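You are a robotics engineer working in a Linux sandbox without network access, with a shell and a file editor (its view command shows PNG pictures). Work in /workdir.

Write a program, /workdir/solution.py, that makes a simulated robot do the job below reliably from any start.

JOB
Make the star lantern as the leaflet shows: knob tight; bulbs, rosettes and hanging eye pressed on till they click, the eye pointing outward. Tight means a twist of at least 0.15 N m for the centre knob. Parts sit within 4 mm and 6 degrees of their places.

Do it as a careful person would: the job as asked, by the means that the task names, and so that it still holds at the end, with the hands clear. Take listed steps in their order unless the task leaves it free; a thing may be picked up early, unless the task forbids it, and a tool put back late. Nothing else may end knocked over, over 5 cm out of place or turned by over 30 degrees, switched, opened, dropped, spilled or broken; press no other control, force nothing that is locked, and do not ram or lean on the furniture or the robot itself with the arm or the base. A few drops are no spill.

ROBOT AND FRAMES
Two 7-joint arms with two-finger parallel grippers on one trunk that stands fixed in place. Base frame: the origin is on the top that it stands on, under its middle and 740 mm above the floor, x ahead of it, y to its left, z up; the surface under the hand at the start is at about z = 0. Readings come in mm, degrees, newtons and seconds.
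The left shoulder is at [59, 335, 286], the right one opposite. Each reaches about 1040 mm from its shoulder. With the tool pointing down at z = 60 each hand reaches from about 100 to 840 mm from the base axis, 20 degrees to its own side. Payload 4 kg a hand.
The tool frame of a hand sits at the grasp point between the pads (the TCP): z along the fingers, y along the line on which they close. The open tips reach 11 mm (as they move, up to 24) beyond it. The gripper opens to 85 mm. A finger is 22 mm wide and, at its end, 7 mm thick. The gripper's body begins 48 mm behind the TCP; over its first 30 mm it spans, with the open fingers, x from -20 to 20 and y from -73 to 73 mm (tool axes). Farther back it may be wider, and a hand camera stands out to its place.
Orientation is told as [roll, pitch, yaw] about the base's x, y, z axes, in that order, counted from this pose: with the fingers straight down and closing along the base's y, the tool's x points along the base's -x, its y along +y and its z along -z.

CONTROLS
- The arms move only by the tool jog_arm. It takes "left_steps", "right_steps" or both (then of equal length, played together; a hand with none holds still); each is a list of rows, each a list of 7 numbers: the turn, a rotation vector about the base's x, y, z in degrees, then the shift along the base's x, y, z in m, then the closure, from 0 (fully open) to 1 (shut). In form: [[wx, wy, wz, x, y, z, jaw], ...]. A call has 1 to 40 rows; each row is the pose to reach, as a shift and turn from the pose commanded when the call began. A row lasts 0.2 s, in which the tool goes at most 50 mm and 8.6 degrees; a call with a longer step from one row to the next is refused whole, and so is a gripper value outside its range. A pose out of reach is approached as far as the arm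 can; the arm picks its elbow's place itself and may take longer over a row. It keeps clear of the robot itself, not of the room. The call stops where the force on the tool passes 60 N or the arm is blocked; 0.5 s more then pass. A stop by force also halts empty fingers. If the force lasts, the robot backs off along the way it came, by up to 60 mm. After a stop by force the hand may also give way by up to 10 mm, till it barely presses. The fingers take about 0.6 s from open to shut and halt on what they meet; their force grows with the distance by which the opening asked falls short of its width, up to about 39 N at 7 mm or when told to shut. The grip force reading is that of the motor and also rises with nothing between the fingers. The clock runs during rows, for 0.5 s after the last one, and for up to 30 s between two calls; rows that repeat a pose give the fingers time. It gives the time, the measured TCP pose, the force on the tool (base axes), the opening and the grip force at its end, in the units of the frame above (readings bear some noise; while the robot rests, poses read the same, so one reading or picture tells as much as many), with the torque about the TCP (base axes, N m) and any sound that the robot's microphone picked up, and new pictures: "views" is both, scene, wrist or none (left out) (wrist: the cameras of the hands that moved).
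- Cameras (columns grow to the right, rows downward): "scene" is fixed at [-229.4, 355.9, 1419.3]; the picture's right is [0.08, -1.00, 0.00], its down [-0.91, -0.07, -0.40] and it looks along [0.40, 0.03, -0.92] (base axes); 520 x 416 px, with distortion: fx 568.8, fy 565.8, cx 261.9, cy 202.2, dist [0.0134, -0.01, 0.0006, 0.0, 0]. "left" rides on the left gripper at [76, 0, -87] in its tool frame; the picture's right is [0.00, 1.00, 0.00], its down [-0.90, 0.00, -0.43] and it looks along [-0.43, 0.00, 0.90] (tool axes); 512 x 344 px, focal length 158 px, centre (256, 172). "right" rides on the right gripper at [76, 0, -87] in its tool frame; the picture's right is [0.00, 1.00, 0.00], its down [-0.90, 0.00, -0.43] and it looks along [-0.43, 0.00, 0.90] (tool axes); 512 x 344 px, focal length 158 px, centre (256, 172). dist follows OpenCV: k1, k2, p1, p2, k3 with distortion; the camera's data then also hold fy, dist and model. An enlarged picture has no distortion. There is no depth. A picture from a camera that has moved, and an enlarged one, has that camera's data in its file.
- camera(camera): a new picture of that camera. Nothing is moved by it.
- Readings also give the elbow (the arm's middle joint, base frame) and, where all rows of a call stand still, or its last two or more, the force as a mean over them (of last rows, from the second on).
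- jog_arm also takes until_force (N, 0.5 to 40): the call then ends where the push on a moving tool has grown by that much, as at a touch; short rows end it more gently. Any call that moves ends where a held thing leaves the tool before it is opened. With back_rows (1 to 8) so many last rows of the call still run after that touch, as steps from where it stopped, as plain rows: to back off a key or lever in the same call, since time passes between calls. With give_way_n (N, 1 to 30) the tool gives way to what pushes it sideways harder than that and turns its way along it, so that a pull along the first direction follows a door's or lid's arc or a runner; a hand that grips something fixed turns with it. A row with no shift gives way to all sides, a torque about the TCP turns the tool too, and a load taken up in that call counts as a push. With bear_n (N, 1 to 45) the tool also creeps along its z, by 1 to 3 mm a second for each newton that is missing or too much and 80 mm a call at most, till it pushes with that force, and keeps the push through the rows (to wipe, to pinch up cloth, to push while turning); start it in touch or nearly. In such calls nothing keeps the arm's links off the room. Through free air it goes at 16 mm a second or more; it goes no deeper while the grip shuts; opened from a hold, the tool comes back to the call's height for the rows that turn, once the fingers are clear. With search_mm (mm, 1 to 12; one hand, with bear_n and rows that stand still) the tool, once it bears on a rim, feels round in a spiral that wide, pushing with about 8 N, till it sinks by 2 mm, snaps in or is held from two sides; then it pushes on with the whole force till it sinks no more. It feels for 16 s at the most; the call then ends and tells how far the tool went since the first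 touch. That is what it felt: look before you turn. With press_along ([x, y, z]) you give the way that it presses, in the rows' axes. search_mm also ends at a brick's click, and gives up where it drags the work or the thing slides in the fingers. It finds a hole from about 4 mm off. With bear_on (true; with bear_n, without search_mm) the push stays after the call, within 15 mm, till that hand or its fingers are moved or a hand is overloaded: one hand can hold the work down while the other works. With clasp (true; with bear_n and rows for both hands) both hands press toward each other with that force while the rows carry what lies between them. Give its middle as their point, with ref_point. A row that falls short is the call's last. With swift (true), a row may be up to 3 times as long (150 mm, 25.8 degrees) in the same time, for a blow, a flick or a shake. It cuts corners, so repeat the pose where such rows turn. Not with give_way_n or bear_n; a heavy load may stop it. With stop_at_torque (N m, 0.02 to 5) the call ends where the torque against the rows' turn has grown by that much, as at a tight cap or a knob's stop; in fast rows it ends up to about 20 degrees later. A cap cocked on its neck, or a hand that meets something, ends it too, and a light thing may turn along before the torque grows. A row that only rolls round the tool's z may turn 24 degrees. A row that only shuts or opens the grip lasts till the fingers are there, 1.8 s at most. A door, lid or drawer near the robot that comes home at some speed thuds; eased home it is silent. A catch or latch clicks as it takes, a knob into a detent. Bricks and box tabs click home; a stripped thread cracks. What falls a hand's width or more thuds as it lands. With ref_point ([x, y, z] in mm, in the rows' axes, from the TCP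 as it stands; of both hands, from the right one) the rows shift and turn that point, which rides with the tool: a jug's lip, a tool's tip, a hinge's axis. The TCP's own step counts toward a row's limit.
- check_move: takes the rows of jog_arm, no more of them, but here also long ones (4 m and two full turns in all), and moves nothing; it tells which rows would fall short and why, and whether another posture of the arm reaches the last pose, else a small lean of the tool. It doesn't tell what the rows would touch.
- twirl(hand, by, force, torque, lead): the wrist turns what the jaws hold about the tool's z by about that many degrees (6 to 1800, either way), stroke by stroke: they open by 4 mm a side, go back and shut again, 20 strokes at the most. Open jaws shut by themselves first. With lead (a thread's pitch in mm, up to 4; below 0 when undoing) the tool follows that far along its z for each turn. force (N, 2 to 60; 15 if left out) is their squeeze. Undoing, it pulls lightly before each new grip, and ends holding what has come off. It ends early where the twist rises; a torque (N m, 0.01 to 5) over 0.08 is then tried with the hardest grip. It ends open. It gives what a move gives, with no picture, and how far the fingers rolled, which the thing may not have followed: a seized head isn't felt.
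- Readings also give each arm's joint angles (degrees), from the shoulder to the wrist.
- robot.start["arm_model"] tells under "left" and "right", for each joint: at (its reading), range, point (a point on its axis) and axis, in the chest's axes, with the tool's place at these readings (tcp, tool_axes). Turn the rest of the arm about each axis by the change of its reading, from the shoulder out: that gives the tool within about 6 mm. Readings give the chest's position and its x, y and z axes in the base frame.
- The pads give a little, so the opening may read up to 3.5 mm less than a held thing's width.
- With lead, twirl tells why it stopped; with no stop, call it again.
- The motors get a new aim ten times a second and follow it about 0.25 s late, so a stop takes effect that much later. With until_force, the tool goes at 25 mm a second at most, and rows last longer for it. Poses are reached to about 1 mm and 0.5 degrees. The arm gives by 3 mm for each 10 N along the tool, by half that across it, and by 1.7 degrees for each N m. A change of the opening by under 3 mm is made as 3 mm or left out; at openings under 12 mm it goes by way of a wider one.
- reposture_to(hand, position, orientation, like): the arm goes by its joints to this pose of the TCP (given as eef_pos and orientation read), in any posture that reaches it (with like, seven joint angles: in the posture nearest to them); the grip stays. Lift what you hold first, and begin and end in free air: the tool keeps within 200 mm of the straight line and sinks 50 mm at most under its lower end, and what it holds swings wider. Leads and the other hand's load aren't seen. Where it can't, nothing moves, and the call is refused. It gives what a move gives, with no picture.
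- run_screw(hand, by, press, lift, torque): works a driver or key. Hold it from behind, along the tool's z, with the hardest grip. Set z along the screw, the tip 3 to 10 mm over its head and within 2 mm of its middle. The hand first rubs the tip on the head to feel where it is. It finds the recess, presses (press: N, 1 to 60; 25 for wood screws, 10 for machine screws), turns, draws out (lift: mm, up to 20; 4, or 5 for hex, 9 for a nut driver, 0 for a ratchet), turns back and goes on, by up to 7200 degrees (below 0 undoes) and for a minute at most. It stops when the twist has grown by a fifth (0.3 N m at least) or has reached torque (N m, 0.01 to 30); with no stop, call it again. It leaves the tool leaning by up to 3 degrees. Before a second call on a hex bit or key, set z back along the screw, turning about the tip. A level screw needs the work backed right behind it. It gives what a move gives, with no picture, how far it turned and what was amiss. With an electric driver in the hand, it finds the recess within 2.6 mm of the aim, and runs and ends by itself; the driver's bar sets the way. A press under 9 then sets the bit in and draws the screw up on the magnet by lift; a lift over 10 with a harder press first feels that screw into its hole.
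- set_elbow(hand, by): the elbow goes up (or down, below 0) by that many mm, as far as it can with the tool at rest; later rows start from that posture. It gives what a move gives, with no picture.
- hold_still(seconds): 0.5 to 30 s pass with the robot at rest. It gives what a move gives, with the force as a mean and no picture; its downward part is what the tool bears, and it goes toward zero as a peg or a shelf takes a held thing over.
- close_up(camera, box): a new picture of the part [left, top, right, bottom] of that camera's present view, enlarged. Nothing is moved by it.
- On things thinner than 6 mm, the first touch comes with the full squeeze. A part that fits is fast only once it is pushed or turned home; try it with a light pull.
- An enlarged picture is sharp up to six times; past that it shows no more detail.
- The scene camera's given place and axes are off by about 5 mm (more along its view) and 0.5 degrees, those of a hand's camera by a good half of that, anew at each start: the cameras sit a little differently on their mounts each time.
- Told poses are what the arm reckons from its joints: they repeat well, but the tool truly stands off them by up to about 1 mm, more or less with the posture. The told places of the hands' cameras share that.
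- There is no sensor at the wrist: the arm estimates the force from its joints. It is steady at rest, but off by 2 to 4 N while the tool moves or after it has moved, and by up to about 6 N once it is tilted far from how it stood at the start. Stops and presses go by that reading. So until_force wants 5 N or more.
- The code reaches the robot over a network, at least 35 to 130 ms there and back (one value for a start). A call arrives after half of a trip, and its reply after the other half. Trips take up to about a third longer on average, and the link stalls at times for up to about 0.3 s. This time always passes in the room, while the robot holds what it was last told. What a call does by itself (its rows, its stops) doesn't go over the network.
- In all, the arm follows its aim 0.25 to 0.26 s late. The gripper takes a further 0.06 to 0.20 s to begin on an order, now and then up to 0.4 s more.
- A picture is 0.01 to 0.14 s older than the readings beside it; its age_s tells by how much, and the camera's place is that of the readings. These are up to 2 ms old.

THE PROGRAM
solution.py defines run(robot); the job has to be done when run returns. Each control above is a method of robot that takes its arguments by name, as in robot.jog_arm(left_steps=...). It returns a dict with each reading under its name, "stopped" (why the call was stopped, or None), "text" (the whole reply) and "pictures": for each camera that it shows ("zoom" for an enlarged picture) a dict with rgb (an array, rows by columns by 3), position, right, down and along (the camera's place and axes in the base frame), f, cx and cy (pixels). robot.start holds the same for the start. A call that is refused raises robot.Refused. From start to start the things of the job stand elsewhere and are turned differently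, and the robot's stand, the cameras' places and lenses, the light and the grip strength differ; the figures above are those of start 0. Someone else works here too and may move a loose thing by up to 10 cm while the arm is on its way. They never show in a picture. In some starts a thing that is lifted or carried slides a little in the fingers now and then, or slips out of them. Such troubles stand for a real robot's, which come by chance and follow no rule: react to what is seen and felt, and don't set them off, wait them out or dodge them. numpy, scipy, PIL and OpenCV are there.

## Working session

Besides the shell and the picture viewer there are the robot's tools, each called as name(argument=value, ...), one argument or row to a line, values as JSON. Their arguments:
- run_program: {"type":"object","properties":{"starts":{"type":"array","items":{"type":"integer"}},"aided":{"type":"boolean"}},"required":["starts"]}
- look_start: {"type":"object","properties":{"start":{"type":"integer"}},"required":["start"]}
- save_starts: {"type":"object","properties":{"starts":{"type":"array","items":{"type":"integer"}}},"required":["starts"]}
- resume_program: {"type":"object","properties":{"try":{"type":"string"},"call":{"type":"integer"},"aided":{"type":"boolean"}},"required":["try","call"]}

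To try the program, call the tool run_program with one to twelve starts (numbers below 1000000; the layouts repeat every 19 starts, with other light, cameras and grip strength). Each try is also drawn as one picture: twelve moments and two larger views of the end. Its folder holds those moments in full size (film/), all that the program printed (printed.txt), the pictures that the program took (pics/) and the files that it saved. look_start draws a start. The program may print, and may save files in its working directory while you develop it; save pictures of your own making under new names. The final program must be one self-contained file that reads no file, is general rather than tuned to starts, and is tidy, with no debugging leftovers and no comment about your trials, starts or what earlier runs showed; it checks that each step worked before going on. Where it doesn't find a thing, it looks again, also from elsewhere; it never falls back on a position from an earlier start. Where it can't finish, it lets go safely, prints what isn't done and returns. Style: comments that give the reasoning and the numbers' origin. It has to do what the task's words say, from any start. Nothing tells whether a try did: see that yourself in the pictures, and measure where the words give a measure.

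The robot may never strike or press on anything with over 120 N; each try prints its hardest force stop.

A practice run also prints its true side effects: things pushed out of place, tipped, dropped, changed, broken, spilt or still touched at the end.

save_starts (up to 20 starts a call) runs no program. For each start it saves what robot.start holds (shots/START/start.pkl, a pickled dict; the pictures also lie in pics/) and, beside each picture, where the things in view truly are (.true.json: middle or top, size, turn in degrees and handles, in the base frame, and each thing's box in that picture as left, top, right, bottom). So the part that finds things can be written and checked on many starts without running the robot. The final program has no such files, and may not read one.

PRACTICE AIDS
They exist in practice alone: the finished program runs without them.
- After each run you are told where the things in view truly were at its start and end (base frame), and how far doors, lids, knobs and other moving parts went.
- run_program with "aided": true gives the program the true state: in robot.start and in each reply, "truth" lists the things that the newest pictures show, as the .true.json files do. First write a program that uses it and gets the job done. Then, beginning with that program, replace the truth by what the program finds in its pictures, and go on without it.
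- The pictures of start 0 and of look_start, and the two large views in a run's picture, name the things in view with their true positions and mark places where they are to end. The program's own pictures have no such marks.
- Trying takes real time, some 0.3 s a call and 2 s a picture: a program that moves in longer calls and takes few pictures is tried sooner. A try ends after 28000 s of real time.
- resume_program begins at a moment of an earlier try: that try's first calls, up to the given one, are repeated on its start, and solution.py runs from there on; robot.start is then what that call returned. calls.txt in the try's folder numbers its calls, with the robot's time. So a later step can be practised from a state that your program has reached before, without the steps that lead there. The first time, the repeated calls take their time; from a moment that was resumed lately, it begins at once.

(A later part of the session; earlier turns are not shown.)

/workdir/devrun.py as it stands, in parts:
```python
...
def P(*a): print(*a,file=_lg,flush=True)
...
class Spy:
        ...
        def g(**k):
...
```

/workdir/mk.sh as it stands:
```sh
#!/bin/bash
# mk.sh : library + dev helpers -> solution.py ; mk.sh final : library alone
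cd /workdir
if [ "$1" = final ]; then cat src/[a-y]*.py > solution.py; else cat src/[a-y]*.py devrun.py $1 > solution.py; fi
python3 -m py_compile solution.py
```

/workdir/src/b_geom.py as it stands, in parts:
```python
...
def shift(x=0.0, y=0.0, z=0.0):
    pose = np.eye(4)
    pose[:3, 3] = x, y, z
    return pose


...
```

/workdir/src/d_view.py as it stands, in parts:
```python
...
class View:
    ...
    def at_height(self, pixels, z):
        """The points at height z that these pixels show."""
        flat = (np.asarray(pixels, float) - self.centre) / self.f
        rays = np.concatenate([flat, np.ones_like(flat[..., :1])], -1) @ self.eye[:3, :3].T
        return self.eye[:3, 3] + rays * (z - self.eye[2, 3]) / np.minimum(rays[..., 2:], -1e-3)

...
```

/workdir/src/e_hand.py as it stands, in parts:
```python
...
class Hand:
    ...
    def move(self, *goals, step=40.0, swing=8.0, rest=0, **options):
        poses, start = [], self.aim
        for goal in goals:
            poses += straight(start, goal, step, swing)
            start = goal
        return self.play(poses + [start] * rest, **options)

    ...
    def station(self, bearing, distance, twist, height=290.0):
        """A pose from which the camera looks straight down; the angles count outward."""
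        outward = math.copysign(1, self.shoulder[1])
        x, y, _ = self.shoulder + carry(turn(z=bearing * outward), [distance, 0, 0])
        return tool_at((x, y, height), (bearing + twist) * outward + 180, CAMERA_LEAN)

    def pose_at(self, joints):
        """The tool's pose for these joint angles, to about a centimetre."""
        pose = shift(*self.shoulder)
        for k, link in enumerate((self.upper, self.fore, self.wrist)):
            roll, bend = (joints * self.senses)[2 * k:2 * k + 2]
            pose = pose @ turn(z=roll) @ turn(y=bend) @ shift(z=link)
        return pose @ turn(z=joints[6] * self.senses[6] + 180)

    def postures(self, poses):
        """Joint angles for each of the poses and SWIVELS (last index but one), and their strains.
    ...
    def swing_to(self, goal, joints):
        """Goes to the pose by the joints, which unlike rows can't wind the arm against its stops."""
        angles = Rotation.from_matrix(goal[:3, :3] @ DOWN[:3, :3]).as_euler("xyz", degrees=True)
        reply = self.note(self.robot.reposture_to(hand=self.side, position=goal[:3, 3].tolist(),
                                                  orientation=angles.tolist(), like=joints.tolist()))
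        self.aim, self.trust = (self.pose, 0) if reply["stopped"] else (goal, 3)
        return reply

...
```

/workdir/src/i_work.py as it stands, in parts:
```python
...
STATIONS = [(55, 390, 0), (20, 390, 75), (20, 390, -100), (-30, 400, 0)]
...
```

```bash
cd /workdir && cat > ex7.py <<'EOF'
def run(robot):
    spy=Spy(robot); H={k:Hand(spy,k) for k in('left','right')}
    def go(h,g,q,tag=''):
        t=spy.last['time_s']; q0=h.joints
        try: r=h.swing_to(g,q)
        except robot.Refused as e: return False
        P(tag,h.side,g[:3,3].round(),f"dt {r['time_s']-t:.1f} maxdq {np.abs(h.joints-q0).max():.0f}",'err',(h.joints-q).round()); return True
    for h in H.values(): g=h.station(*STATIONS[0]); go(h,g,h.postures(g)[0][0])
    C=_pk.load(open('/workdir/ref.pk','rb')); h=H['right']
    for k in (1,3,7):
        side,T,q0,a,b=C[k]; P('case',k)
        def home():
            if not go(h,at_height(T,250),q0,'home'):
                for f in (.33,.66): q=h.joints+(q0-h.joints)*.5; go(h,at_height(h.pose_at(q),250),q,'via')
                go(h,at_height(T,250),q0,'home')
            h.move(at_height(T,100)); P('  at',h.joints)
        home(); g=h.pose_at(b); g[:3,3]=a
        if not go(h,g,b,'direct'):
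            if go(h,shift(z=100)@g,b,'goal higher'): home()
            h.move(at_height(T,200))
            if go(h,g,b,'start higher') or go(h,shift(z=100)@g,b,'both higher'): home()
            for q in np.linspace(h.joints,b,5)[1:]: go(h,at_height(h.pose_at(q),105),q,'step')
EOF
cp /tmp/ref.pk . && ./mk.sh ex7.py
```

```text
(no output)
```

run_program(
  starts=[7],
)

```text
start 7: the program ran to its end; ended at 53 s after 11 calls; force stops 0; side effects: none; picture: runs/018_start7/film.png
truly, at the start (base frame, mm): yellow star point middle [181.0, 244.0, 11.0], turned -107.0 degrees; red star point middle [547.0, 241.0, 11.0], turned 6.0 degrees; green star point middle [607.0, 375.0, 11.0], turned -82.0 degrees; green star point middle [386.0, 206.0, 11.0], turned -80.0 degrees; red star point middle [406.0, 352.0, 11.0], turned -80.0 degrees; centre flower middle [551.0, -245.0, 7.0], turned -94.0 degrees; fairy bulb middle [197.0, -417.0, 9.0], turned 77.0 degrees; fairy bulb middle [694.0, -279.0, 9.0], turned -110.0 degrees; fairy bulb middle [174.0, -37.0, 9.0], turned -14.0 degrees; fairy bulb middle [432.0, -353.0, 9.0], turned -103.0 degrees; fairy bulb middle [380.0, -413.0, 9.0], turned 74.0 degrees; white rosette middle [149.0, -282.0, 11.0], turned 179.0 degrees; white rosette middle [571.0, -363.0, 11.0], turned -32.0 degrees; white rosette middle [444.0, -479.0, 11.0], turned -124.0 degrees; white rosette middle [434.0, -253.0, 11.0], turned 137.0 degrees; white rosette middle [482.0, -412.0, 11.0], turned 20.0 degrees
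truly, at the end (base frame, mm): yellow star point middle [181.0, 244.0, 11.0], turned -107.0 degrees; red star point middle [547.0, 241.0, 11.0], turned 6.0 degrees; green star point middle [607.0, 375.0, 11.0], turned -82.0 degrees; green star point middle [386.0, 206.0, 11.0], turned -80.0 degrees; red star point middle [406.0, 352.0, 11.0], turned -80.0 degrees; centre flower middle [551.0, -245.0, 7.0], turned -94.0 degrees; fairy bulb middle [197.0, -417.0, 9.0], turned 77.0 degrees; fairy bulb middle [174.0, -37.0, 9.0], turned -14.0 degrees; fairy bulb middle [432.0, -353.0, 9.0], turned -103.0 degrees; fairy bulb middle [380.0, -413.0, 9.0], turned 74.0 degrees; white rosette middle [149.0, -282.0, 11.0], turned 179.0 degrees; white rosette middle [571.0, -363.0, 11.0], turned -32.0 degrees; white rosette middle [444.0, -479.0, 11.0], turned -124.0 degrees; white rosette middle [434.0, -253.0, 11.0], turned 137.0 degrees; white rosette middle [482.0, -412.0, 11.0], turned 20.0 degrees; centre knob middle [480.0, -314.0, 10.0], turned -167.0 degrees
```

```bash
cd /workdir && cut -c1-150 runs/018_start7/log.txt | grep -v '^   c'
```

```text
 left [283. 655. 290.] dt 8.0 maxdq 143 err [ 9.  0.  9. -0.  1.  0. -1.]
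 right [ 283. -655.  290.] dt 7.8 maxdq 143 err [ 6.  0.  7. -0.  0. -0.  1.]
case 1
home right [355. 195. 250.] dt 7.0 maxdq 126 err [ -6. -24.  -9.  -4. -29.   1.  42.]
  at [ 78.2  47.3  -3.  113.3 -67.1 -47.4  23.1]
direct right [345. 162. 101.] dt 4.6 maxdq 79 err [  2. -13.   5.  -2.  11.  14. -12.]
case 3
home right [380. 178. 250.] dt 6.7 maxdq 119 err [  8. -25.  12.  -4.  28.  -0. -42.]
  at [ 43.2  47.    7.8 113.4  68.2 -50.2 -25.3]
direct right [535. -76. 104.] dt 4.6 maxdq 77 err [ -0. -14.   1.  -3. -14.  16.  15.]
case 7
home right [233. 180. 250.] dt 5.8 maxdq 98 err [  3. -24.   4.  -4.  20.  -2. -33.]
  at [ 50.1  47.    8.7 113.6  87.4 -58.3 -24.5]
direct right [523. -29. 118.] dt 4.6 maxdq 78 err [ -7. -13.  -7.  -3.  -4.  17.   7.]
```

```bash
cd /workdir && ls && wc -l src/* && cat mk.sh && cat src/a_head.py src/b_geom.py src/c_shapes.py
```

```text
__pycache__
dev.py
devrun.py
ed.py
ex6.py
ex7.py
mk.sh
mock.py
mont.py
old
pics
ref.pk
runs
shots
solution.py
src
start0
t1.py
t2.py
t3.py
t4.py
t5.py
t6.py
v
   22 src/a_head.py
   72 src/b_geom.py
   96 src/c_shapes.py
  273 src/d_view.py
  193 src/e_hand.py
  109 src/f_table.py
  113 src/g_parts.py
   85 src/h_plan.py
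  254 src/i_work.py
  203 src/j_job.py
 1420 total
#!/bin/bash
# mk.sh : library + dev helpers -> solution.py ; mk.sh final : library alone
cd /workdir
if [ "$1" = final ]; then cat src/[a-y]*.py > solution.py; else cat src/[a-y]*.py devrun.py $1 > solution.py; fi
python3 -m py_compile solution.py
"""Builds the star lantern.

The leaflet's order: the yellow point on the spoke with the red tab, the red points beside it, the
green points, five bulbs, the flower, the knob, five rosettes, the hanging eye.

The hand cameras map the table. Each part is then looked at from close by, taken with a grip that
the arm can also hold at the part's seat, measured in the fingers, and set in by feel. What is
moved, slides or falls on the way is sought anew and tried again.
"""
import math
from dataclasses import dataclass

import cv2
import numpy as np
from scipy import ndimage
from scipy.spatial.transform import Rotation


class Setback(Exception):
    """A step didn't work and has to be tried again."""


# ---------------------------------------------------------------------------------------------
# Poses: 4 x 4 matrices, millimetres and degrees.
# ---------------------------------------------------------------------------------------------

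def shift(x=0.0, y=0.0, z=0.0):
    pose = np.eye(4)
    pose[:3, 3] = x, y, z
    return pose


def turn(x=0.0, y=0.0, z=0.0):
    """The turn by the rotation vector (x, y, z)."""
    pose = np.eye(4)
    pose[:3, :3] = Rotation.from_rotvec([x, y, z], degrees=True).as_matrix()
    return pose


def nudge(six):
    """A shift (first three numbers) and a turn (last three) in one."""
    return shift(*six[:3]) @ turn(*six[3:6])


def inverse(pose):
    return np.linalg.inv(pose)


def carry(pose, points):
    return np.asarray(points, float) @ pose[:3, :3].T + pose[:3, 3]


def flat_pose(x, y, yaw=0.0, z=0.0):
    return shift(x, y, z) @ turn(z=yaw)


def heading(pose, axis=0):
    """Where an axis of the pose points, seen from above."""
    return math.degrees(math.atan2(pose[1, axis], pose[0, axis]))


def levelled(pose, z=0.0):
    return flat_pose(*pose[:2, 3], heading(pose), z)


def at_height(pose, z):
    return shift(z=z - pose[2, 3]) @ pose


def rotation_vector(pose):
    return Rotation.from_matrix(pose[:3, :3]).as_rotvec(degrees=True)


def wrap(angle):
    return (angle + 180.0) % 360.0 - 180.0


def length(vector):
    return float(np.linalg.norm(vector))


def dot(a, b):
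    return (a * b).sum(-1)


def unit(vectors):
    return vectors / np.maximum(np.linalg.norm(vectors, axis=-1, keepdims=True), 1e-9)


def apart(a, b):
    """The level distance between two poses."""
    return length(a[:2, 3] - b[:2, 3])


# ---------------------------------------------------------------------------------------------
# Shapes: lists of (colour, corners) of convex bodies, those in front last. The sizes are measured
# from enlarged pictures of the parts. Colour None only hides; "solid" is whatever isn't table.
# ---------------------------------------------------------------------------------------------

def lathe(profile, x=0.0, sides=32):
    """The corners of a round body with these (radius, height) pairs."""
    angles = np.arange(sides) * 2 * np.pi / sides
    return np.array([[x + r * math.cos(a), r * math.sin(a), z] for r, z in profile for a in angles])


def prism(corners, low, high):
    return np.array([[x, y, z] for x, y in corners for z in (low, high)], float)


def block(x0, x1, y0, y1, low, high):
    return prism([(x0, y0), (x1, y0), (x1, y1), (x0, y1)], low, high)


def hoop(inner, outer, high, pieces, x=0.0):
    """A flat ring as convex pieces."""
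    angles = np.linspace(0, 2 * np.pi, pieces + 1)
    return [prism([(x + r * math.cos(a), r * math.sin(a)) for r in (inner, outer) for a in pair], 0, high)
            for pair in zip(angles, angles[1:])]


def around(count, corners):
    return [carry(turn(z=360 * k / count), corners) for k in range(count)]


def dyed(colour, bodies):
    return [(colour, corners) for corners in bodies]


def moved(pose, shape):
    return [(colour, carry(pose, corners)) for colour, corners in shape]


def bodies_of(shape):
    return [corners for _, corners in shape]


# The frame: origin under its post, the red tab along x.
TAB = block(147, 177.4, -11.9, 11.9, 0, 7.7)
WHEEL = [*hoop(141.9, 154.2, 7.9, 60), lathe([(42.6, 0), (42.6, 7.9)], sides=48),
         *around(5, block(30, 145, -11.8, 11.8, 0, 7.9))]
STUDS = [*around(5, lathe([(6.8, 7.9), (6.8, 20.1), (6.1, 20.8)], x=60.8)),
         *around(5, lathe([(2.8, 7.9), (2.8, 16.8)], x=-148, sides=12)),
         lathe([(2.8, 7.7), (2.8, 16.8)], x=167.2, sides=12), lathe([(4.5, 7.9), (4.5, 44)], sides=12)]
# A star point: origin under its large hole, tip along x; a plate and the handle on it.
POINT = [prism([(-46.5, -9.3), (-46.5, 9.3), (-11.7, 34.7), (-11.7, -34.7), (88.8, 0)], 0, 8.8),
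         block(14, 57, -6, 6, 8.8, 21)]
# A bulb, upright: origin at the underside of the collar between stem and glass.
STEM = [lathe([(3.0, -13), (3.85, -11.8), (3.85, 0)]), lathe([(7.1, 0), (7.1, 4.7)])]
GLASS = [lathe([(8.0, 4.7), (8.45, 10.4), (8.4, 14.4), (6.8, 18.4), (4.3, 21.4), (1.7, 23.2)])]
# The flower: a petal along x.
FLOWER = [lathe([(32, 0), (32, 4)], sides=40),
          *around(10, prism([(30, -9.4), (30, 9.4), (36.7, 2.8), (37.5, 0), (36.7, -2.8)], 0, 4)),
          lathe([(18.5, 4), (18.5, 13.3)])]
KNOB = [lathe([(13.47, 0), (13.47, 11), (11.15, 15.9), (7.1, 18.25), (2, 19)])]
ROSETTE = [lathe([(18.25, 0), (19.2, 11.9), (16.3, 16.6), (10.75, 21.1), (2, 22)])]
# The hanging eye: origin under its boss, the ring along x.
EYE = [*hoop(9.0, 13.1, 6.1, 24, x=20.2), lathe([(9.05, 0), (9.05, 14.2)])]


def tip_reach(width):
    """How far the finger tips stand beyond the TCP: they swing on links of 57 mm."""
    return math.sqrt(57.15 ** 2 - (min(width, 86) / 2 - 5.5) ** 2) - 32.7


def finger_bodies(width):
    """What the gripper hides from its own camera, in the tool's frame, with a small margin."""
    tip, inner = tip_reach(width), width / 2 - 1.0
    pad = block(-12, 12, inner, inner + 10, tip - 40, tip + 1)
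    back = block(-9, 9, inner + 5, inner + 17, tip - 45, tip - 6)
    links = np.vstack([block(-15, 15, inner, inner + 30, tip - 50, tip - 36), block(-20, 20, 4, 75, -70, -55)])
    palm = block(-20, 30, -45, 45, -85, -62)
    return [body * [1, side, 1] for body in (pad, back, links) for side in (1, -1)] + [palm]


def hand_balls(width):
    """Balls that enclose fingers, gripper, camera and wrist, in the tool's frame.

    Each is x, y, z, radius and the gap wished for round it: small at the finger tips, whose
    place and neighbours are known well.
    """
    tip, half = tip_reach(width), width / 2
    finger = [(x, half + 3.5, tip - 3.5, 3.5, 3) for x in (-7.5, 0, 7.5)]
    finger += [(x, half + 7, tip - 14, 8, 4) for x in (-4, 4)]
    finger += [(0, half + 10, tip - 33, 17, 6), (0, 0.3 * half + 36, -40, 23, 10), (0, 0.15 * half + 42, -66, 24, 12)]
    body = [(0, 0, -82, 40), (0, 0, -115, 42), (-42, 0, -105, 23), (81, 0, -98, 22), (48, 0, -125, 20),
            (52, 30, -160, 26), (52, -30, -160, 26), *[(0, 0, z, 48) for z in range(-160, -311, -50)]]
    return np.array([(x, side * y, *rest) for x, y, *rest in finger for side in (1, -1)]
                    + [(*ball, 12) for ball in body], float)
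```

```bash
cd /workdir && cat src/d_view.py src/e_hand.py
```

```text
# ---------------------------------------------------------------------------------------------
# Pictures
# ---------------------------------------------------------------------------------------------

# In the plane (log red/green, log blue/green) each colour lies on a ray from the origin; shade
# leaves it in place and gloss moves it inward. Each entry is the ray's range of angles and the
# least and the greatest distance, once the table's blue has been balanced to TABLE_TINT.
TINTS = {
    "red": (-20, 12, 0.16, 9),
    "pink": (10, 50, 0.2, 9),
    "purple": (50, 95, 0.3, 9),
    "blue": (95, 152, 0.33, 9),
    "table": (115, 192, 0.0, 0.42),
    "green": (197, 235, 0.12, 9),
    "wood": (250, 320, 0.14, 9),
    "gold": (250, 289, 0.3, 9),
    "yellow": (262, 286, 0.45, 9),
}
TABLE_TINT = np.array([0.835, 1.0, 1.145])


class View:
    """A picture with its camera. `eye` is the camera's pose (x right, y down, z along)."""

    def __init__(self, picture, mount, gains, hidden=()):
        self.told = np.eye(4)
        axes = np.array([picture["right"], picture["down"], picture["along"]], float).T
        self.told[:3, :3] = Rotation.from_matrix(axes).as_matrix()
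        self.told[:3, 3] = picture["position"]
        self.eye = self.told @ mount
        self.inward = inverse(self.eye)
        self.f = float(picture["f"])
        # The told centre counts from the picture's corner, array indices from a pixel's middle.
        self.centre = np.array([picture["cx"], picture["cy"]], float) - 0.5
        self.rgb = cv2.GaussianBlur(picture["rgb"].astype(np.float32), (0, 0), 0.7) * np.float32(gains)
        self.size = self.rgb.shape[:2]
        self.masks = colour_masks(self.rgb)
        self.blind = self.silhouette(hidden)

    def to_pixels(self, in_camera):
        return self.centre + self.f * in_camera[..., :2] / np.maximum(in_camera[..., 2:], 1.0)

    def project(self, points):
        return self.to_pixels(carry(self.inward, points))

    def at_height(self, pixels, z):
        """The points at height z that these pixels show."""
        flat = (np.asarray(pixels, float) - self.centre) / self.f
        rays = np.concatenate([flat, np.ones_like(flat[..., :1])], -1) @ self.eye[:3, :3].T
        return self.eye[:3, 3] + rays * (z - self.eye[2, 3]) / np.minimum(rays[..., 2:], -1e-3)

    def paint(self, canvas, points, value):
        """Fills the outline of the convex body with these corners."""
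        fill_hull(canvas, self.project(points), value)

    def silhouette(self, bodies):
        canvas = np.zeros(self.size, np.uint8)
        for corners in bodies:
            self.paint(canvas, corners, 1)
        return canvas

    def scale(self, point):
        """Pixels for a millimetre at that point."""
        return self.f / max(carry(self.inward, point)[2], 15.0)


def colour_masks(rgb):
    """Where the picture shows each of TINTS, "white", or any "solid" thing rather than the table."""
    logs, value = np.log(rgb + 4), rgb.max(-1)
    redness, blueness = logs[..., 0] - logs[..., 1], logs[..., 2] - logs[..., 1]
    angle, strength = np.degrees(np.arctan2(blueness, redness)), np.hypot(redness, blueness)
    # Deep shadow takes on the colour of the room, so dark places have to show more of their own.
    doubt = 5 / (value + 1)
    masks = {name: ((angle - low) % 360 < high - low) & (strength > least + doubt) & (strength < most)
             for name, (low, high, least, most) in TINTS.items()}
    pale = blueness - redness < 0.11
    masks["white"] = pale & (strength < 0.3) & (value > 35)
    masks["table"] = (masks["table"] & ~pale & ~masks["blue"])
    masks["solid"] = np.any([found for name, found in masks.items() if name != "table"], 0) | (pale & (value > 35))
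    return masks


def table_gains(view):
    """Factors for red, green and blue that undo the colour cast of a camera that is over the table.

    The commonest colour below it, short of the leaflets, is the table's.
    """
    points = view.at_height(np.moveaxis(np.indices(view.size)[::-1], 0, -1), 0)
    below = (np.linalg.norm(points[..., :2] - view.eye[:2, 3], axis=-1) < 250) & (points[..., 0] < 540)
    colours = view.rgb[below & (view.blind == 0)] + 4
    ratios = np.log(colours / colours[:, 1:2])
    common = np.median(ratios, 0)
    for spread in (0.2, 0.1, 0.05):
        common = np.average(ratios, 0, np.exp(-((ratios - common) ** 2).sum(1) / spread ** 2) + 1e-9)
    return TABLE_TINT / np.exp(common)


def fill_hull(canvas, pixels, value):
    corners = np.clip(np.round(pixels * 8), -2e5, 2e5).astype(np.int32)
    cv2.fillConvexPoly(canvas, cv2.convexHull(corners), value, shift=3)


def sample(image, pixels):
    """The image at these (column, row) places, an array n x m x 2, interpolated."""
    places = pixels.astype(np.float32)
    return cv2.remap(image, places[..., 0], places[..., 1], cv2.INTER_LINEAR, borderMode=cv2.BORDER_REPLICATE)


def outline(view, shape, in_camera, spacing):
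    """Points on the borders that the shape's colours should have in the picture.

    Gives the points (shape's frame), their outward normals (picture) and their colours.
    """
    colours = sorted({colour for colour, _ in shape}, key=str)
    canvas = np.zeros(view.size, np.uint8)
    points, normals, labels = [np.zeros((0, 3))], [np.zeros((0, 2))], [np.zeros(0, int)]
    for colour, corners in shape:
        seen = carry(in_camera, corners)
        if seen[:, 2].min() < 15:
            continue
        pixels = view.to_pixels(seen)
        if (pixels.max(0) < 0).any() or (pixels.min(0) > view.size[::-1]).any():
            continue
        label = colours.index(colour) + 1 if colour else 255
        fill_hull(canvas, pixels, label)
        ring = cv2.convexHull(pixels.astype(np.float32), returnPoints=False)[:, 0]
        after = np.roll(ring, -1)
        sides = pixels[after] - pixels[ring]
        spans = np.maximum(np.linalg.norm(sides, axis=1), 1e-6)
        ends = np.cumsum(spans)
        along = np.arange(spacing / 2, ends[-1], spacing)
        side = np.searchsorted(ends, along)
        part = (1 - (ends[side] - along) / spans[side])[:, None]
        points.append(corners[ring[side]] * (1 - part) + corners[after[side]] * part)
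        normals.append(sides[side][:, ::-1] * [1, -1] / spans[side, None])
        labels.append(np.full(len(side), label))
    points, normals, labels = np.vstack(points), np.vstack(normals), np.concatenate(labels)
    canvas[view.blind > 0] = 255
    pixels = view.to_pixels(carry(in_camera, points))
    keep = (labels < 255) & (pixels > 5).all(1) & (pixels < np.array(view.size[::-1]) - 6).all(1)
    points, normals, labels, pixels = points[keep], normals[keep], labels[keep], pixels[keep]
    solid = colours.index("solid") + 1 if "solid" in colours else -1
    for step in (-2.0, 2.5, 4.0):
        column, row = np.round(pixels + step * normals).astype(int).T
        there = canvas[row, column]
        borders = (there == 0) | ((there != labels) & (there != 255) & (labels != solid))
        keep = there == labels if step < 0 else borders
        points, normals, labels, pixels = points[keep], normals[keep], labels[keep], pixels[keep]
    return points, normals, np.array(colours, object)[labels - 1]


def find_edges(view, pixels, normals, colours, reach):
    """How far along each normal its colour really ends (NaN where it doesn't within reach)."""
    steps = np.arange(-reach - 5, reach + 6, dtype=float)
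    lines = pixels[:, None] + steps[None, :, None] * normals[:, None]
    inside = np.zeros(lines.shape[:2], np.float32)
    for colour in set(colours):
        inside[colours == colour] = sample(view.masks[colour].astype(np.float32), lines[colours == colour])
    drop = ndimage.correlate1d(inside, np.array([1, 1, 1, 0, -1, -1, -1]) / 3.0, axis=1, mode="nearest")
    drop[sample(view.blind.astype(np.float32), lines) > 0] = 0
    score = np.where(np.abs(steps) <= reach, drop - 0.25 * np.abs(steps) / reach, -1)
    rows, best = np.arange(len(pixels)), score.argmax(1)
    # The mask's border depends on its thresholds; the steepest change of colour near it doesn't.
    fine = np.arange(-3.0, 3.01, 0.5)
    lines = pixels[:, None] + (steps[best, None] + fine)[..., None] * normals[:, None]
    profile = sample(view.rgb, lines)
    slope = np.linalg.norm(profile[:, 4:] - profile[:, :-4], axis=2) / np.sqrt(
        profile[:, 2:-2].sum(2) + 20)
    weight = np.maximum(slope - 0.75 * slope.max(1, keepdims=True), 0) + 1e-9
    offsets = steps[best] + (weight * fine[2:-2]).sum(1) / weight.sum(1)
    return np.where(drop[rows, best] > 0.6, offsets, np.nan)


def fit_outlines(views, shape, placing, spread, reaches):
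    """Finds the numbers x for which the shape's outline lies best on the pictures' edges.

    placing(x) lists the shape's pose in each camera; x = 0 is the first guess and `spread` says
    how far off each number may be. Edges are sought within each of `reaches` (mm) in turn.
    Also gives the share of the outline that then lies on an edge.
    """
    spread = np.asarray(spread, float)
    x = np.zeros(len(spread))
    share = 0.0
    for reach in reaches:
        matches, total = [], 0
        for view, in_camera in zip(views, placing(x)):
            points, normals, colours = outline(view, shape, in_camera, 3.0)
            total += len(points)
            if len(points) == 0:
                matches.append((points, normals, np.zeros(0), np.zeros(0)))
                continue
            seen = carry(in_camera, points)
            pixels, scale = view.to_pixels(seen), view.f / np.median(seen[:, 2])
            window = int(np.clip(reach * scale, 3, 70))
            offsets = find_edges(view, pixels, normals, colours, window)
            found = np.isfinite(offsets)
            goal = ((pixels * normals).sum(1) + offsets)[found]
            matches.append((points[found], normals[found], goal, np.full(found.sum(), max(window / 5, 0.8))))
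        slack = np.concatenate([match[3] for match in matches])
        if len(slack) < 12:
            return x, 0.0

        def misfit(trial):
            return np.concatenate([
                (view.to_pixels(carry(in_camera, points)) * normals).sum(1) - goal
                for view, in_camera, (points, normals, goal, _) in zip(views, placing(trial), matches)])

        for _ in range(4):
            error = misfit(x)
            slopes = np.stack([(misfit(x + step) - error) / 0.01 for step in np.eye(len(x)) * 0.01], 1)
            # Neighbouring points err together, so each counts as if it were 3 pixels unsure.
            weight = 1 / (1 + (error / slack) ** 2) ** 2 / 3.0 ** 2
            normal = slopes.T @ (slopes * weight[:, None]) + np.diag(spread ** -2)
            x = x - np.linalg.solve(normal, slopes.T @ (weight * error) + x / spread ** 2)
        share = float((np.abs(misfit(x)) < 4 * slack).sum()) / total
    return x, share


def fit_pose(view, shape, guess, pivot, spread, reaches):
    """The shape's pose and the share of its outline that fits.

    `spread` is for shifts along and turns about the axes of the pose `pivot`.
    """
    before, after = view.inward @ pivot, inverse(pivot) @ guess
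    x, share = fit_outlines([view], shape, lambda x: [before @ nudge(x) @ after], spread, reaches)
    return pivot @ nudge(x) @ after, share


def match(view, shape, guesses, radius):
    """The guess whose silhouette best covers its colours when slid by up to `radius` mm.

    Gives it, so slid along the table, and a score that is 1 for a full cover with bare table all
    round. Coarse, but unlike a fit it needs no close first guess.
    """
    corners = np.vstack(bodies_of(shape))
    scale = view.scale(carry(guesses[0], corners.mean(0)))
    # Some 70 pixels across the shape are enough to tell its heading.
    shrink = min(1.0, 70 / (np.ptp(corners, axis=0).max() * scale))
    reach = max(2, round(radius * scale * shrink))
    colours = sorted({colour for colour, _ in shape})
    seen = np.array([view.project(carry(guess, corners)) for guess in guesses])
    seen = (np.clip(seen, -1000, 1500) + 0.5) * shrink - 0.5
    origin = np.floor(seen.min((0, 1))) - 5
    width, height = (seen.max((0, 1)) + 7 - origin).astype(int)

    def window(mask):
        """What the fingers hide or the picture cuts off counts half."""
        image = cv2.resize(np.where(view.blind, np.float32(0.5), mask), None, fx=shrink, fy=shrink,
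                           interpolation=cv2.INTER_AREA)
        return cv2.warpAffine(image, np.column_stack([np.eye(2), reach - origin]),
                              (width + 2 * reach, height + 2 * reach), borderValue=0.5)

    images = [window(~view.masks["table"]), *(window(view.masks[colour]) for colour in colours)]
    ends = np.cumsum([len(body) for _, body in shape])
    best, best_score = guesses[0], -1.0
    for guess, pixels in zip(guesses, seen):
        canvas = np.zeros((height, width), np.uint8)
        for (colour, _), body in zip(shape, np.split(pixels - origin, ends)):
            fill_hull(canvas, body, colours.index(colour) + 1)
        # Colours bleed by a pixel, so the rim that has to be bare begins beyond that.
        rim = (cv2.dilate(canvas, np.ones((9, 9))) > 0) & (cv2.dilate(canvas, np.ones((3, 3))) == 0)
        areas = [(rim, -1.0), *((canvas == k + 1, 1 / len(colours)) for k in range(len(colours)))]
        scores = sum(cv2.matchTemplate(image, area.astype(np.float32), cv2.TM_CCORR) * (weight / max(area.sum(), 1))
                     for image, (area, weight) in zip(images, areas))
        _, score, _, place = cv2.minMaxLoc(scores)
        if score > best_score:
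            middle = carry(guess, corners.mean(0))
            there = view.at_height(view.project(middle) + (np.array(place) - reach) / shrink, middle[2])
            best, best_score = shift(*(there - middle)) @ guess, score
    return best, best_score



# ---------------------------------------------------------------------------------------------
# The hands
# ---------------------------------------------------------------------------------------------

# The tool with its fingers straight down at yaw 0.
DOWN = np.diag([-1.0, 1.0, -1.0, 1.0])
FULL_OPENING = 85.0
# At this lean of the tool its camera looks straight down.
CAMERA_LEAN = 25.0
# How far the elbow may be swung from upright, about the line from shoulder to wrist.
SWIVELS = np.array([0.0, 20.0, -20.0, 40.0, -40.0])


def spin(axis, radians):
    """The matrices that turn by these angles about the y (1) or z (2) axis."""
    vectors = np.ravel(radians)[:, None] * np.eye(3)[axis]
    return Rotation.from_rotvec(vectors).as_matrix().reshape(*np.shape(radians), 3, 3)


def roll_bend_roll(turns, least):
    """The angles about z, y and z again that make up these rotation matrices.

    Bending the other way gives the same turn; the way that keeps angle number `least` small is taken.
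    """
    angles = np.degrees(np.stack([np.arctan2(turns[..., 1, 2], turns[..., 0, 2]),
                                  np.arccos(np.clip(turns[..., 2, 2], -1, 1)),
                                  np.arctan2(turns[..., 2, 1], -turns[..., 2, 0])], -1))
    return np.where(np.abs(angles[..., least, None]) > 90, wrap(angles * [1, -1, 1] + [180, 0, 180]), angles)


def tool_at(position, yaw, lean=0.0):
    """A tool pose. The camera is on the side opposite to `yaw`; lean > 0 tips that side up."""
    return shift(*position) @ turn(z=yaw) @ turn(y=lean) @ DOWN


def straight(start, goal, step, swing):
    """Poses from start to goal, at most `step` mm and `swing` degrees apart."""
    way, spin = goal[:3, 3] - start[:3, 3], rotation_vector(goal @ inverse(start))
    count = max(1, math.ceil(length(way) / step), math.ceil(length(spin) / swing))
    poses = []
    for part in np.arange(1, count + 1) / count:
        pose = turn(*spin * part) @ start
        pose[:3, 3] = start[:3, 3] + way * part
        poses.append(pose)
    return poses


class Hand:
    def __init__(self, robot, side):
        self.robot, self.side = robot, side
        self.jaw = 0.0
        self.mount = np.eye(4)
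        self.parked = False
        self.shunned = []
        self.clicked = False
        self.note(robot.start)
        self.aim, self.trust = self.pose, 3
        self.lens = robot.start["pictures"][side]
        first = View(self.lens, self.mount, np.ones(3), self.fingers())
        self.camera, self.gains = inverse(self.pose) @ first.told, table_gains(first)
        model = robot.start["arm_model"][side]
        points, axes = np.array(model["point"]), np.array(model["axis"])
        self.shoulder = points[1] + robot.start["chest position"]
        links = np.diff([points[1], points[3], points[5], model["tcp"]], axis=0)
        self.upper, self.fore, self.wrist = np.linalg.norm(links, axis=1)
        self.limits = np.array(model["range"])[:, 1]
        # The two arms count their rolling joints in opposite senses.
        self.senses = np.ones(7)
        self.senses[::2] = np.sign(dot(axes[::2], np.vstack([[0, 0, 1], links])))

    def note(self, reply):
        self.reply = reply
        self.clicked |= "heard: snap" in reply["text"]
        self.pose = shift(*reply[self.side + "_eef_pos"])
        angles = Rotation.from_euler("xyz", reply[self.side + "_orientation"], degrees=True)
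        self.pose[:3, :3] = angles.as_matrix() @ DOWN[:3, :3]
        self.force = np.array(reply[self.side + "_force"], float)
        self.width = float(reply[self.side + "_gripper_width"])
        self.joints = np.array(reply[self.side + "_joint angles"], float)
        return reply

    def rows(self, poses):
        return [[*map(float, rotation_vector(pose @ inverse(self.aim))),
                 *map(float, (pose[:3, 3] - self.aim[:3, 3]) / 1000), self.jaw] for pose in poses]

    def resync(self):
        self.aim, self.trust = self.pose, 0

    def play(self, poses, **options):
        """Runs through the poses, one a row."""
        for first in range(0, len(poses), 40):
            batch = poses[first:first + 40]
            reply = self.note(self.robot.jog_arm(**{self.side + "_steps": self.rows(batch)}, **options))
            self.aim = batch[-1]
            if reply["stopped"] or "bear_n" in options:
                self.resync()
                return reply
        # The tool stops some 0.3 mm off its aim, by chance. Correcting each such error would double
        # it, so the aim is only drawn toward the readings by an average over the last few.
        off = inverse(self.aim) @ self.pose
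        error = np.concatenate([off[:3, 3], rotation_vector(off)])
        if np.abs(error).max() > 2.5:
            self.resync()
        else:
            self.aim = self.aim @ nudge(error / min(self.trust + 1.5, 7))
            self.trust += 1
        return reply

    def move(self, *goals, step=40.0, swing=8.0, rest=0, **options):
        poses, start = [], self.aim
        for goal in goals:
            poses += straight(start, goal, step, swing)
            start = goal
        return self.play(poses + [start] * rest, **options)

    def set_opening(self, width):
        """The fingers follow during the next move."""
        self.jaw = float(np.clip(1 - width / FULL_OPENING, 0, 1))

    def open_to(self, width):
        self.set_opening(width)
        return self.play([self.aim])

    def press(self, force, rows=4, **options):
        """Pushes straight down, however the tool leans."""
        return self.play([self.aim] * rows, bear_n=force, press_along=[0, 0, -1], **options)

    def station(self, bearing, distance, twist, height=290.0):
        """A pose from which the camera looks straight down; the angles count outward."""
        outward = math.copysign(1, self.shoulder[1])
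        x, y, _ = self.shoulder + carry(turn(z=bearing * outward), [distance, 0, 0])
        return tool_at((x, y, height), (bearing + twist) * outward + 180, CAMERA_LEAN)

    def pose_at(self, joints):
        """The tool's pose for these joint angles, to about a centimetre."""
        pose = shift(*self.shoulder)
        for k, link in enumerate((self.upper, self.fore, self.wrist)):
            roll, bend = (joints * self.senses)[2 * k:2 * k + 2]
            pose = pose @ turn(z=roll) @ turn(y=bend) @ shift(z=link)
        return pose @ turn(z=joints[6] * self.senses[6] + 180)

    def postures(self, poses):
        """Joint angles for each of the poses and SWIVELS (last index but one), and their strains.

        A strain is 0 for an easy posture, 1 and over for one that the arm can't be trusted to reach.
        """
        poses = poses[..., None, :, :]
        line = poses[..., :3, 3] - self.wrist * poses[..., :3, 2] - self.shoulder
        span = np.linalg.norm(line, axis=-1)
        elbow = np.arccos(np.clip((span ** 2 - self.upper ** 2 - self.fore ** 2) / (2 * self.upper * self.fore), -1, 1))
        raised = np.arctan2(self.fore * np.sin(elbow), self.upper + self.fore * np.cos(elbow))
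        upper_arm = (spin(2, np.arctan2(line[..., 1], line[..., 0])) @ spin(1, np.arccos(line[..., 2] / span))
                     @ spin(2, np.radians(SWIVELS)) @ spin(1, -raised))
        wrist = np.swapaxes(upper_arm @ spin(1, elbow), -1, -2) @ (poses[..., :3, :3] * [-1, -1, 1])
        joints = np.insert(np.concatenate([roll_bend_roll(upper_arm, 2), roll_bend_roll(wrist, 0)], -1),
                           3, np.degrees(elbow), -1)
        near_limit = (1 - (self.limits - np.abs(joints) - 5) / 20).max(-1)
        stretched = (span + 60 - self.upper - self.fore) / 50
        # An upright elbow and a last joint near its middle make for short ways between poses.
        awkward = (SWIVELS / 100) ** 2 + np.abs(joints[..., 6]) / 1500
        return joints * self.senses, np.maximum(np.maximum(near_limit, stretched), 0) + awkward

    def strain(self, poses):
        return self.postures(poses)[1].min(-1)

    def swing_to(self, goal, joints):
        """Goes to the pose by the joints, which unlike rows can't wind the arm against its stops."""
        angles = Rotation.from_matrix(goal[:3, :3] @ DOWN[:3, :3]).as_euler("xyz", degrees=True)
        reply = self.note(self.robot.reposture_to(hand=self.side, position=goal[:3, 3].tolist(),
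                                                  orientation=angles.tolist(), like=joints.tolist()))
        self.aim, self.trust = (self.pose, 0) if reply["stopped"] else (goal, 3)
        return reply

    def fingers(self):
        return [carry(self.pose, body) for body in finger_bodies(self.width)]

    def look(self, point=None, span=None, hidden=()):
        """A picture; with a point, enlarged so that `span` mm round it fill its height."""
        height, width = self.lens["rgb"].shape[:2]
        if point is None:
            picture = self.robot.camera(camera=self.side)["pictures"][self.side]
        else:
            seen = carry(inverse(self.pose @ self.camera @ self.mount), point)
            scale = self.lens["f"] / max(seen[2], 1.0)
            box = np.array([width, height]) / np.clip(height / (span * scale), 1.05, 6.0)
            middle = np.array([self.lens["cx"], self.lens["cy"]]) + seen[:2] * scale
            corner = np.clip(middle - box / 2, 0, [width, height] - box)
            edges = [int(v) for v in (*corner, *(corner + box))]
            picture = self.robot.close_up(camera=self.side, box=edges)["pictures"]["zoom"]
        return View(picture, self.mount, self.gains, [*hidden, *self.fingers()])
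```

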